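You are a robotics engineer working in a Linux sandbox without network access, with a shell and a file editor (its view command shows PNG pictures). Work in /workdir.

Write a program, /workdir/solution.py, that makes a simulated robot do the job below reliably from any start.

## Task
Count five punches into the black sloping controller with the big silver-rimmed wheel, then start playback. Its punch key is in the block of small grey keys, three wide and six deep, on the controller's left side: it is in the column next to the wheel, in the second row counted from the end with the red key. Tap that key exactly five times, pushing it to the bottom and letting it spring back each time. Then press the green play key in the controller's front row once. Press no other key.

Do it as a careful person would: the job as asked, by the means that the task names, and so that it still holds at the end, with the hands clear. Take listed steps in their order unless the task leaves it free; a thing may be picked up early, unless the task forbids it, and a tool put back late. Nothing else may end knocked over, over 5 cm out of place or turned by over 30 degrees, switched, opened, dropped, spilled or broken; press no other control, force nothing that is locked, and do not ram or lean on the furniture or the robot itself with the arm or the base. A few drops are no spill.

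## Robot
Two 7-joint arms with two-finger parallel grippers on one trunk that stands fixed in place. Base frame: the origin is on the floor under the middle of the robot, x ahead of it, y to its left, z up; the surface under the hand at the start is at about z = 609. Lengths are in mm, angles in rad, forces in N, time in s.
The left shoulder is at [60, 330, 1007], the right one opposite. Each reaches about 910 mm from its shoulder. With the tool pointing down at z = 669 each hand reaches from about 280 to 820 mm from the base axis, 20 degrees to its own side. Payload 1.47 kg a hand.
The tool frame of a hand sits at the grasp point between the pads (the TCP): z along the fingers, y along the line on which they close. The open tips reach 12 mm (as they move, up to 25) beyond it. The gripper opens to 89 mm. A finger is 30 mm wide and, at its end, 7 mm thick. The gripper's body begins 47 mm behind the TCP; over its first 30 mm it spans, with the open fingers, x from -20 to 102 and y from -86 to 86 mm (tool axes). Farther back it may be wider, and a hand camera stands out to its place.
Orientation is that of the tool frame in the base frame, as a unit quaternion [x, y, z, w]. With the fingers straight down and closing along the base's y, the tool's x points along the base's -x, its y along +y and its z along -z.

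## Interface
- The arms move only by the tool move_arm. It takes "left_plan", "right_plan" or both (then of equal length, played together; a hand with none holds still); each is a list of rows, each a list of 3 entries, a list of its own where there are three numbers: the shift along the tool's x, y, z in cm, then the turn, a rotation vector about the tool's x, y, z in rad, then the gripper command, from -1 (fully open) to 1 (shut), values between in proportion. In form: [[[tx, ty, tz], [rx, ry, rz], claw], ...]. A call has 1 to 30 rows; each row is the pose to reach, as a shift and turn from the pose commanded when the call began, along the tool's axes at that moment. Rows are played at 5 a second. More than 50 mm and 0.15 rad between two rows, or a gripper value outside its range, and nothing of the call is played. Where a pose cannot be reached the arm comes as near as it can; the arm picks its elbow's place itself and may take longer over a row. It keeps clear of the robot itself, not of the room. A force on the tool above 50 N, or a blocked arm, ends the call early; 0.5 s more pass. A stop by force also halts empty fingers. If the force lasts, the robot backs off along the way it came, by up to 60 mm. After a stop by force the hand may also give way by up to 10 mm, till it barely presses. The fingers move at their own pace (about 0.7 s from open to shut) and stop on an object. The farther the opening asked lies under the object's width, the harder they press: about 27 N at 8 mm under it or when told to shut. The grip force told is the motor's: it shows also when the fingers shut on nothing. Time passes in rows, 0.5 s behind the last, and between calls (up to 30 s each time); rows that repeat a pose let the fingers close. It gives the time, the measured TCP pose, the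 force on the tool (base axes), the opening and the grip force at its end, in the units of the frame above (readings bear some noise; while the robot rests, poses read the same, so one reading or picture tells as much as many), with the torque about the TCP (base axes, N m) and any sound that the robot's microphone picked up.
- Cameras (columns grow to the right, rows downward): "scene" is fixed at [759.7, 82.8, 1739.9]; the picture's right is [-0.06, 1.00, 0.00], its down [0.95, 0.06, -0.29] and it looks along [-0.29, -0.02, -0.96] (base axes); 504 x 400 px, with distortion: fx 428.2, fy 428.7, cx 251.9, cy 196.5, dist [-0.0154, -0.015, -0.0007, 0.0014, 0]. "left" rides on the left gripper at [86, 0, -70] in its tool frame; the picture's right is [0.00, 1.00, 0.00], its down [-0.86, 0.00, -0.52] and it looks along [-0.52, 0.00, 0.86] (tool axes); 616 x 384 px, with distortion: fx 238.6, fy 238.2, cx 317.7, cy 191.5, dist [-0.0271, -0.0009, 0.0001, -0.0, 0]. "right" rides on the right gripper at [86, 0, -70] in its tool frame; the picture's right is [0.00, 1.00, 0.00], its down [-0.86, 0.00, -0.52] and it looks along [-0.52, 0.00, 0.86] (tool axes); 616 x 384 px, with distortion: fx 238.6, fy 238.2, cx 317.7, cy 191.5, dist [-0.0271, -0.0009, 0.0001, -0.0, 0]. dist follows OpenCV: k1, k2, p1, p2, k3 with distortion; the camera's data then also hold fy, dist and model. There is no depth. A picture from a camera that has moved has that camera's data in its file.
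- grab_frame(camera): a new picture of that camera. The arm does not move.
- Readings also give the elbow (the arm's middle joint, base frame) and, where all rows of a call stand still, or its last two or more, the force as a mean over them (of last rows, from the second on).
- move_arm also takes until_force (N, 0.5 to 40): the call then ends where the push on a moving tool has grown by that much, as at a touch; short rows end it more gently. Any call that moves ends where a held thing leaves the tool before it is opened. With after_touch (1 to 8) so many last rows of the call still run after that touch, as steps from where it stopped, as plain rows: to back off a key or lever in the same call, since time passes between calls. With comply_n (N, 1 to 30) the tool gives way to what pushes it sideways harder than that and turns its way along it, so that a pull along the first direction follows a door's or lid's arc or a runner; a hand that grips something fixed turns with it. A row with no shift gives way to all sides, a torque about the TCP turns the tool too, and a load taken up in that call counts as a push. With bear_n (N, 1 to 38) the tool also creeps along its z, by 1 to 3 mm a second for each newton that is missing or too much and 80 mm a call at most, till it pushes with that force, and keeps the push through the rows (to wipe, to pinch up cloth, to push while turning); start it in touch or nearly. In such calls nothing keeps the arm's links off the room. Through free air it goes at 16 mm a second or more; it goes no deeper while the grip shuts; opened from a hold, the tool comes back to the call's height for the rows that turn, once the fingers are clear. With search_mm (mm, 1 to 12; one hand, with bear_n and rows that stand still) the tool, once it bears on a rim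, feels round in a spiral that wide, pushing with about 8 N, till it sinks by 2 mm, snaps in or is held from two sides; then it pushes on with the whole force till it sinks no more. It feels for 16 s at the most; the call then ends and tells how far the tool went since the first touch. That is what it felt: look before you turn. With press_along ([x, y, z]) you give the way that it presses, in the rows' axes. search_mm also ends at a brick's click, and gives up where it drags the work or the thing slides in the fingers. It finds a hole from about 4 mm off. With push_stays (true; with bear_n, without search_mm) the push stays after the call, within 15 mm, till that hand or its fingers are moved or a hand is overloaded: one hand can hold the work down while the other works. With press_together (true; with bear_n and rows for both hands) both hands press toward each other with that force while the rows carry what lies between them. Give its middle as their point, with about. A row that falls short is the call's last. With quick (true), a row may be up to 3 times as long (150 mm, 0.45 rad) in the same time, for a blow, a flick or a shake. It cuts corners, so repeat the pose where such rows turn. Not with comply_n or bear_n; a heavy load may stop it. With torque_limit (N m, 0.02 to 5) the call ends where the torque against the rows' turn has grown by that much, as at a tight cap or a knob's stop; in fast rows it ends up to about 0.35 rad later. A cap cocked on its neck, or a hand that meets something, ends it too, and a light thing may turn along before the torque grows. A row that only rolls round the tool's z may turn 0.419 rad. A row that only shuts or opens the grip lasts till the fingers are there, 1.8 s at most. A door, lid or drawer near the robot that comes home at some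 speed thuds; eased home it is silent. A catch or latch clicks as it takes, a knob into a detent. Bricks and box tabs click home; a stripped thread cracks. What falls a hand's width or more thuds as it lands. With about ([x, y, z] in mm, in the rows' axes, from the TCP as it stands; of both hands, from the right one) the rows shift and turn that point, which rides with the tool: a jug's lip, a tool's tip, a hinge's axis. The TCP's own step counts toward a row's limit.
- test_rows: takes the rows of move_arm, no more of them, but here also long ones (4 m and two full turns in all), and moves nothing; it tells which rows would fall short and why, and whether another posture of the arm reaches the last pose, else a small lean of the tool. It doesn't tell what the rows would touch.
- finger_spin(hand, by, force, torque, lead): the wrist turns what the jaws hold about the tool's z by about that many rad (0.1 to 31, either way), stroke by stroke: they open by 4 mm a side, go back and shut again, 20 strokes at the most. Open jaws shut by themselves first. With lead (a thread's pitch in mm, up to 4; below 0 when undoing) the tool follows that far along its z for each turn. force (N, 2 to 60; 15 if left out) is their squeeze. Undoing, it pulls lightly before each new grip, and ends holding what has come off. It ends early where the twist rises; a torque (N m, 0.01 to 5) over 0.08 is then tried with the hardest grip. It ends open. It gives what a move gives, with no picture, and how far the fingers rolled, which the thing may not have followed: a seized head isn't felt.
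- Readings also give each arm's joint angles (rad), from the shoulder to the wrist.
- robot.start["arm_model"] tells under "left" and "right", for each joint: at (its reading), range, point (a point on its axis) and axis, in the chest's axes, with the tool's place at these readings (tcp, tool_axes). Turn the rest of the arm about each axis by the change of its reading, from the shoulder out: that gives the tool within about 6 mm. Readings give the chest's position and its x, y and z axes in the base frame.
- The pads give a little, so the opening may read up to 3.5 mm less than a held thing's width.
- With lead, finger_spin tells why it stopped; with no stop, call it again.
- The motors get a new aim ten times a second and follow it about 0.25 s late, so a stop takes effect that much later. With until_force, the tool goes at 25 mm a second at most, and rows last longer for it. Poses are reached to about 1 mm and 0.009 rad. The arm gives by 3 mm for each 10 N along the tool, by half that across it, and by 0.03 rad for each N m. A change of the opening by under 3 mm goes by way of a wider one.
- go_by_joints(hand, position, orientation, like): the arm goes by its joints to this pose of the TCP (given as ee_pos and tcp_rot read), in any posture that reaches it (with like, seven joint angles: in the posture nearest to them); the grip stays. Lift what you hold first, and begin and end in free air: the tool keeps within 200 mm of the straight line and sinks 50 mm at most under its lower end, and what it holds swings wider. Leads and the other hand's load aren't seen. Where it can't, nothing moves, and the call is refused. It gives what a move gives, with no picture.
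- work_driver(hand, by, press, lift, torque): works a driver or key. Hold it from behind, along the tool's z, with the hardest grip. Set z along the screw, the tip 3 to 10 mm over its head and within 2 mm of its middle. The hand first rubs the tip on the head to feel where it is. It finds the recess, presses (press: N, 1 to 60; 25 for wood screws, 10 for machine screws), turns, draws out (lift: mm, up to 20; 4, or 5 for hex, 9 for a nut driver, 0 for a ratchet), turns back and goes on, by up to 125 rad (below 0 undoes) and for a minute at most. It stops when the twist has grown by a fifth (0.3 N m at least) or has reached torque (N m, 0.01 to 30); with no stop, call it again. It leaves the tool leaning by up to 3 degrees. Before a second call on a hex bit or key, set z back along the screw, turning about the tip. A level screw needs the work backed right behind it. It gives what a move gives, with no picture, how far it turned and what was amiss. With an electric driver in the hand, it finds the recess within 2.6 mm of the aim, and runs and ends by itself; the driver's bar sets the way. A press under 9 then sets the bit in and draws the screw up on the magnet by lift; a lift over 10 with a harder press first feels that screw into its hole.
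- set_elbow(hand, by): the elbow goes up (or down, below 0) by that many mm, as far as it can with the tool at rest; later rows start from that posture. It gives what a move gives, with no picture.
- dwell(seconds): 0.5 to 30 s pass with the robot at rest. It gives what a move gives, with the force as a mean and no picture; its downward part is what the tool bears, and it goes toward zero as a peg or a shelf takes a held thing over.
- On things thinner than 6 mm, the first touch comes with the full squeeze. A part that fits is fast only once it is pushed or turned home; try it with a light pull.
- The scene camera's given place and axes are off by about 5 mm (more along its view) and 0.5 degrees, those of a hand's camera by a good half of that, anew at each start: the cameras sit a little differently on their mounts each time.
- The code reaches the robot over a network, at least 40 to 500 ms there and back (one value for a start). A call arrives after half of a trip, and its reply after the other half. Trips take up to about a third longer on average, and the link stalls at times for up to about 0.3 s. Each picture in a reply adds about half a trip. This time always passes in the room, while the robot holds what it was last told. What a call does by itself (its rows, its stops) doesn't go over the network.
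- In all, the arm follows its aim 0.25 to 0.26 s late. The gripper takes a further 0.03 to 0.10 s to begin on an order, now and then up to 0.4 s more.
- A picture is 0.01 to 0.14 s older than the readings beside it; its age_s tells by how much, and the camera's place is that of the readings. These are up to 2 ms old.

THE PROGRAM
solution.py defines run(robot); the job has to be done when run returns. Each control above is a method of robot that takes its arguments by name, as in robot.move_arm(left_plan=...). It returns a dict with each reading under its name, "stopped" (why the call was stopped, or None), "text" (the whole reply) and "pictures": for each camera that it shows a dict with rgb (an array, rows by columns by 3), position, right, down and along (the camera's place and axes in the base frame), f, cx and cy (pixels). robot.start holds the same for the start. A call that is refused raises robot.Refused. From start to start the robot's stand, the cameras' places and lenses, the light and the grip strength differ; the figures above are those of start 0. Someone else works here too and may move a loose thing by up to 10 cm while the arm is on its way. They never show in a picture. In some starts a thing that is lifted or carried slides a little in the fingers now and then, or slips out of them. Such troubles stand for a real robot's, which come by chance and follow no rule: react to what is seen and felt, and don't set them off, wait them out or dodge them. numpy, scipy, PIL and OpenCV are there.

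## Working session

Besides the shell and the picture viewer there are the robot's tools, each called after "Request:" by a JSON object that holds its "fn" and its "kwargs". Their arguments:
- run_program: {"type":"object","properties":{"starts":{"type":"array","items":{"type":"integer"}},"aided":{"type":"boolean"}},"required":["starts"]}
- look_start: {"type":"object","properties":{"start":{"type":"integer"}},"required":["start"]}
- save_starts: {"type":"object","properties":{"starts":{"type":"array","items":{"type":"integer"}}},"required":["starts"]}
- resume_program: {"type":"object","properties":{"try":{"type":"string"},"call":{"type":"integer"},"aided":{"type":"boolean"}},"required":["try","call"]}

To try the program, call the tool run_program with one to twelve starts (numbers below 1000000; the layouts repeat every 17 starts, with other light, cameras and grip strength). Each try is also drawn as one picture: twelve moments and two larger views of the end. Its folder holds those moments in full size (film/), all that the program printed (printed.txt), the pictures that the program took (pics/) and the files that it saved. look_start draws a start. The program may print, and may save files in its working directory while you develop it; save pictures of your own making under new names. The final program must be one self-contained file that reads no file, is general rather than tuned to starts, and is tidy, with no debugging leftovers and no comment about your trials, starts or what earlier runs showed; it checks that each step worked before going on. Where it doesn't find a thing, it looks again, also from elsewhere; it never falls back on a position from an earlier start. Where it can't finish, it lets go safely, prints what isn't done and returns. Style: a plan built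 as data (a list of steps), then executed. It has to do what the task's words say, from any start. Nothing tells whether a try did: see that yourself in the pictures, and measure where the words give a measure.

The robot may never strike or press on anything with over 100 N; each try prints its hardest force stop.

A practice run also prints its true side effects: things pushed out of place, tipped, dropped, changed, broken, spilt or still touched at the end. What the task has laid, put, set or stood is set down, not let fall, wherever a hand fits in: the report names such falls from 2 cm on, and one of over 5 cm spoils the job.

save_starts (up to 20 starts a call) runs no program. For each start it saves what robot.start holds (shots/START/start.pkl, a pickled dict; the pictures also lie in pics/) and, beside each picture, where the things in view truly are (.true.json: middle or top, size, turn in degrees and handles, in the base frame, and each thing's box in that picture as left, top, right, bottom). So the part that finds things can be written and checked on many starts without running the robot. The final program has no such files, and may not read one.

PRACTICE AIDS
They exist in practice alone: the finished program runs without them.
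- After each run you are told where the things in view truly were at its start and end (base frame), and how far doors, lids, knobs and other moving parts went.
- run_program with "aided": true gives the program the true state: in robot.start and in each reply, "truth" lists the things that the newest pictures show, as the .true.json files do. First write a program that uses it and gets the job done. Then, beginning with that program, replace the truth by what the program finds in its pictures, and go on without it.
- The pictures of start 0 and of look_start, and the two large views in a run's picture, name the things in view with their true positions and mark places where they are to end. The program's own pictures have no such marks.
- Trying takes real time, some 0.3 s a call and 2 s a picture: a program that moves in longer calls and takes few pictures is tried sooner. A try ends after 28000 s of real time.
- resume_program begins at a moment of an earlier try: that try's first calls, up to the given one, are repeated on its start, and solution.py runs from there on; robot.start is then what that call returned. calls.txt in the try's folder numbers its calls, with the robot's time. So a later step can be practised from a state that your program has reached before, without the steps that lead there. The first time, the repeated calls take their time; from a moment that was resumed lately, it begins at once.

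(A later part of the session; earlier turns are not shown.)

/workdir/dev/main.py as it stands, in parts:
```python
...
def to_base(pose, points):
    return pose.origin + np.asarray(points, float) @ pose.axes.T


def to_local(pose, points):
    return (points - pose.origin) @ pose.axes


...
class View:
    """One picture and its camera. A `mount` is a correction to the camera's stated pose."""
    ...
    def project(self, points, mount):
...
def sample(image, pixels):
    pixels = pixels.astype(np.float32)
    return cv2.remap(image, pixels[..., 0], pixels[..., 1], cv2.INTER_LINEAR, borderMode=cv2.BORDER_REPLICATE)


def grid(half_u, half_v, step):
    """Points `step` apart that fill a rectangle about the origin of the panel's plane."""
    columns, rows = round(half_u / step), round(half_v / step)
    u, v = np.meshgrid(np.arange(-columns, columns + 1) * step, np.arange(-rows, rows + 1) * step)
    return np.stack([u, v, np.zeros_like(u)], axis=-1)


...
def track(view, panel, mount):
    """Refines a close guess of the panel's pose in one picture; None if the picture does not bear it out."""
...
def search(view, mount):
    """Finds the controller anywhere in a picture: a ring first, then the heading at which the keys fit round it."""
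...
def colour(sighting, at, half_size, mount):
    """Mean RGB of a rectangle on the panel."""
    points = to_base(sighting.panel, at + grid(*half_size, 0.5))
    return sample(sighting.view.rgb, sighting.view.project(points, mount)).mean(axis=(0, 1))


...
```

View /workdir/dev/verify_038.png

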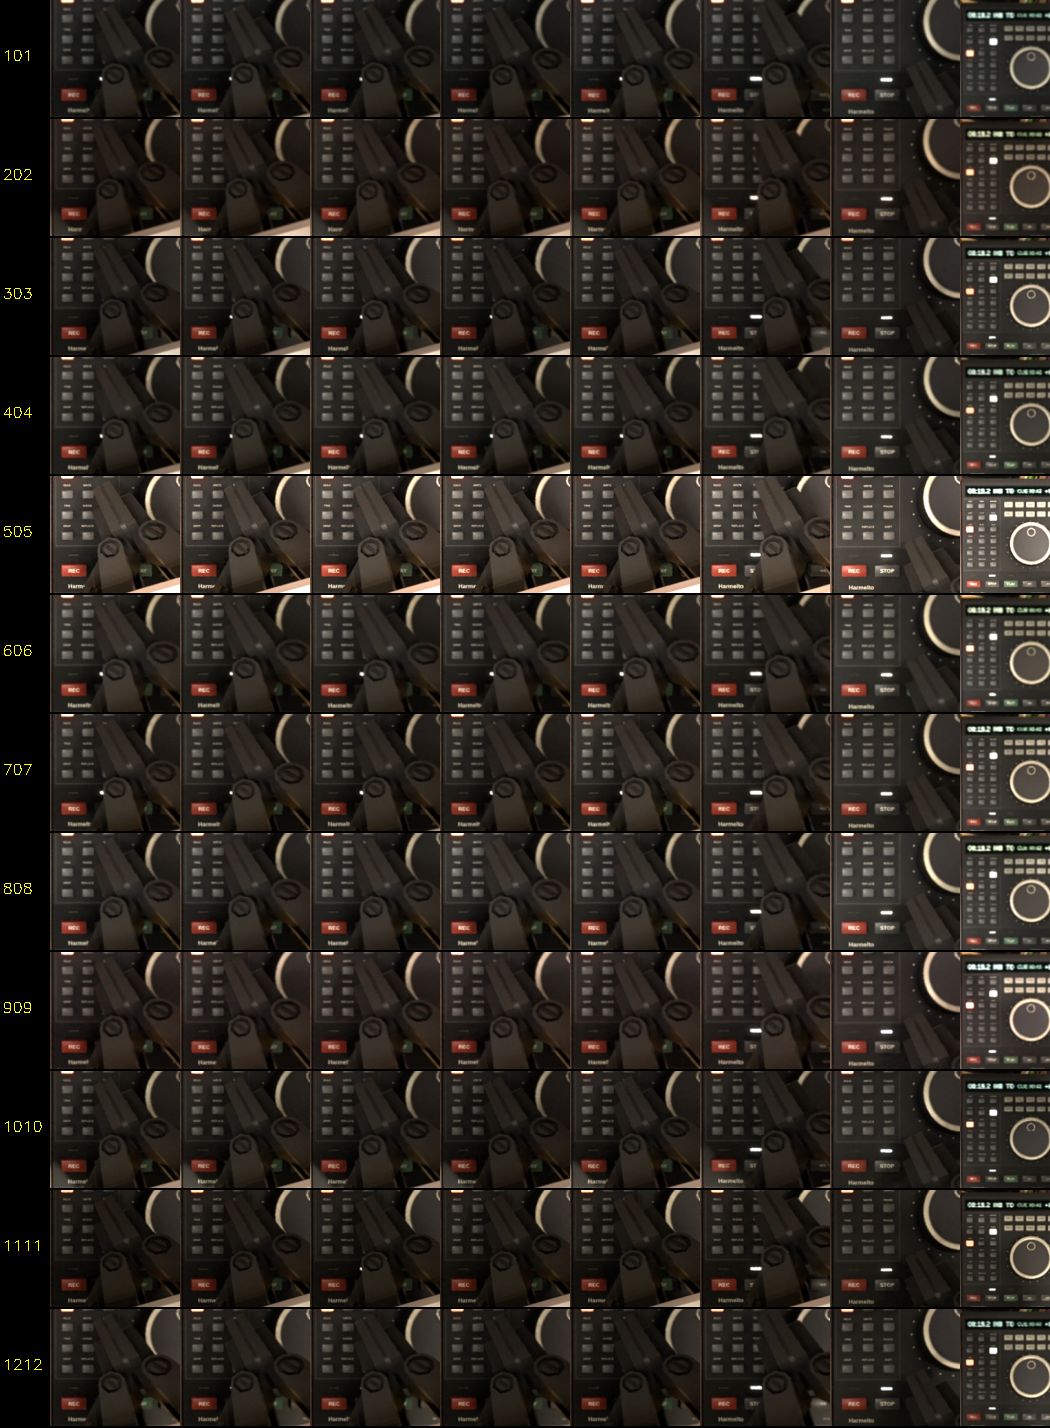

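```bash
cd /workdir; cat > dev/verify2.py <<'EOF'
import sys,glob,json,numpy as np,cv2
from PIL import Image
sys.path.insert(0,'dev'); import main as M
def load(p):
    d=json.load(open(p[:-4]+'.json')); d['rgb']=np.array(Image.open(p).convert('RGB')); return M.View(d,True)
def rect(v,panel,cu,cv_,hu,hv,step):
    pts=M.to_base(panel,np.array([cu,cv_,0])+M.grid(hu,hv,step))
    return np.clip(M.sample(v.rgb,v.project(pts,M.NO_MOUNT))[::-1]*1.3,0,255).astype(np.uint8)
a=np.radians(31.0); C=np.array([[0,1,0],[-np.cos(a),0,-np.sin(a)],[-np.sin(a),0,np.cos(a)]]).T
tiles=[]
for d in sorted(glob.glob('runs/%s_*'%sys.argv[1]),key=lambda x:int(x.split('start')[-1])):
    calls=[l.split()[3] for l in open(d+'/calls.txt')]
    ps=[p for p in sorted(glob.glob(d+'/pics/*_left.png')) if '/000_' not in p]
    grabs=[i for i,c in enumerate(calls) if c=='grab_frame']
    first=M.search(load(ps[0]),M.NO_MOUNT); last=M.search(load(ps[-1]),M.NO_MOUNT)
    out=[]
    for p,i in zip(ps,grabs):
        if calls[i+1:i+3]!=['move_arm','move_arm']: continue
        v=load(p); s=M.track(v,last.panel,M.NO_MOUNT); R=v.stated.axes@C.T
        t=M.to_local(s.panel,v.stated.origin+R@(M.TIP-[86,0,-70])); out.append('(%3.0f%4.0f%3.0f)'%tuple(t))
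    lamp=[M.colour(s,M.PLAY_LAMP,(3,.5),M.NO_MOUNT).max()/M.colour(s,M.PLAY_KEY,(8,3.5),M.NO_MOUNT).max() for s in(first,last)]
    print(d.split('start')[-1].rjust(5),' '.join(out),'lamp %.1f->%.1f'%tuple(lamp))
    t=np.ascontiguousarray(np.hstack([rect(s.view,s.panel,28,22,75,80,0.75) for s in(first,last)]))
    cv2.putText(t,d.split('start')[-1],(2,110),0,0.45,(255,255,0),1); tiles.append(np.pad(t,((0,4),(0,8),(0,0))))
while len(tiles)%3: tiles.append(tiles[0]*0)
Image.fromarray(np.vstack([np.hstack(tiles[i:i+3]) for i in range(0,len(tiles),3)])).save('dev/verify2_%s.png'%sys.argv[1])
EOF
python dev/verify2.py 038; md5sum solution.py dev/main.py
```

```text
  101 ( -1   1  5) ( -1   2  5) ( -1   2  6) ( -2   0  4) ( -1   0  5) (  4   5 15) ( 24 -41  6) lamp 0.4->2.8
  202 (  4  -1  6) (  3  -0  6) (  3  -2  6) (  4  -2  7) (  5  -2  6) (  9   2 17) ( 28 -44  6) lamp 0.4->2.3
  303 ( -2   1 10) ( -1   1 11) ( -1   0 11) ( -1   1 11) ( -2   0 11) (  3   5 22) ( 23 -42 11) lamp 0.4->2.5
  404 ( -1  -1  9) ( -2  -0 10) ( -1  -0 10) ( -1  -0  9) ( -1  -1 10) (  3   4 21) ( 22 -43  9) lamp 0.4->2.1
  505 ( -0  -1  8) (  1  -1  8) ( -0  -1  8) (  1  -1  8) (  1  -1  7) (  6   3 18) ( 24 -44  8) lamp 0.5->2.2
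  606 ( -2  -0  1) ( -2   1  1) ( -1  -1  1) ( -1   1  2) ( -1   1  2) (  4   6 12) ( 23 -42  1) lamp 0.4->2.0
  707 ( -3   2  6) ( -4   0  5) ( -3   2  5) ( -4   2  6) ( -4   2  5) (  1   7 15) ( 21 -41  5) lamp 0.5->2.3
  808 (  1   2  4) ( -0   2  3) (  1   2  3) ( -0   2  3) (  1   2  3) (  6   8 13) ( 25 -41  4) lamp 0.4->2.1
  909 (  4   2  2) (  2   2  2) (  3   1  2) (  4   1  2) (  3   1  2) (  9   6 11) ( 26 -41  2) lamp 0.5->2.7
 1010 ( -0   1  8) (  0   2  8) ( -0   1  8) ( -0   2  8) (  0   2  8) (  5   8 19) ( 23 -41  8) lamp 0.4->3.0
 1111 ( -0  -3  6) ( -0  -3  6) (  1  -3  6) (  0  -3  6) ( -1  -2  6) (  5   4 16) ( 24 -45  6) lamp 0.4->3.3
 1212 (  2  -1  1) (  4   0  2) (  3  -0  2) (  3  -0  3) (  3   0  2) (  8   3 14) ( 27 -43  2) lamp 0.4->2.9
caf301c82dc7d319d0364856c0437441  solution.py
caf301c82dc7d319d0364856c0437441  dev/main.py
```

View /workdir/dev/verify2_038.png

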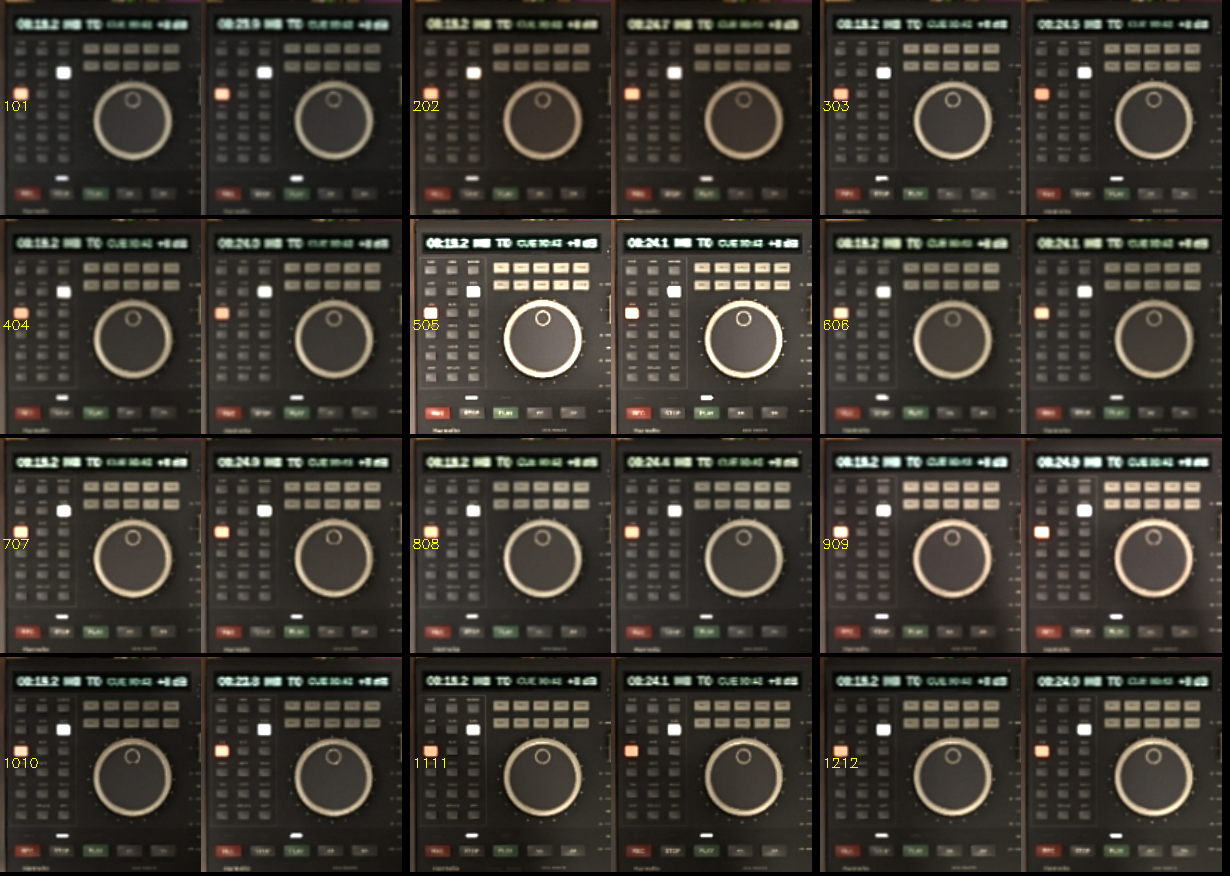

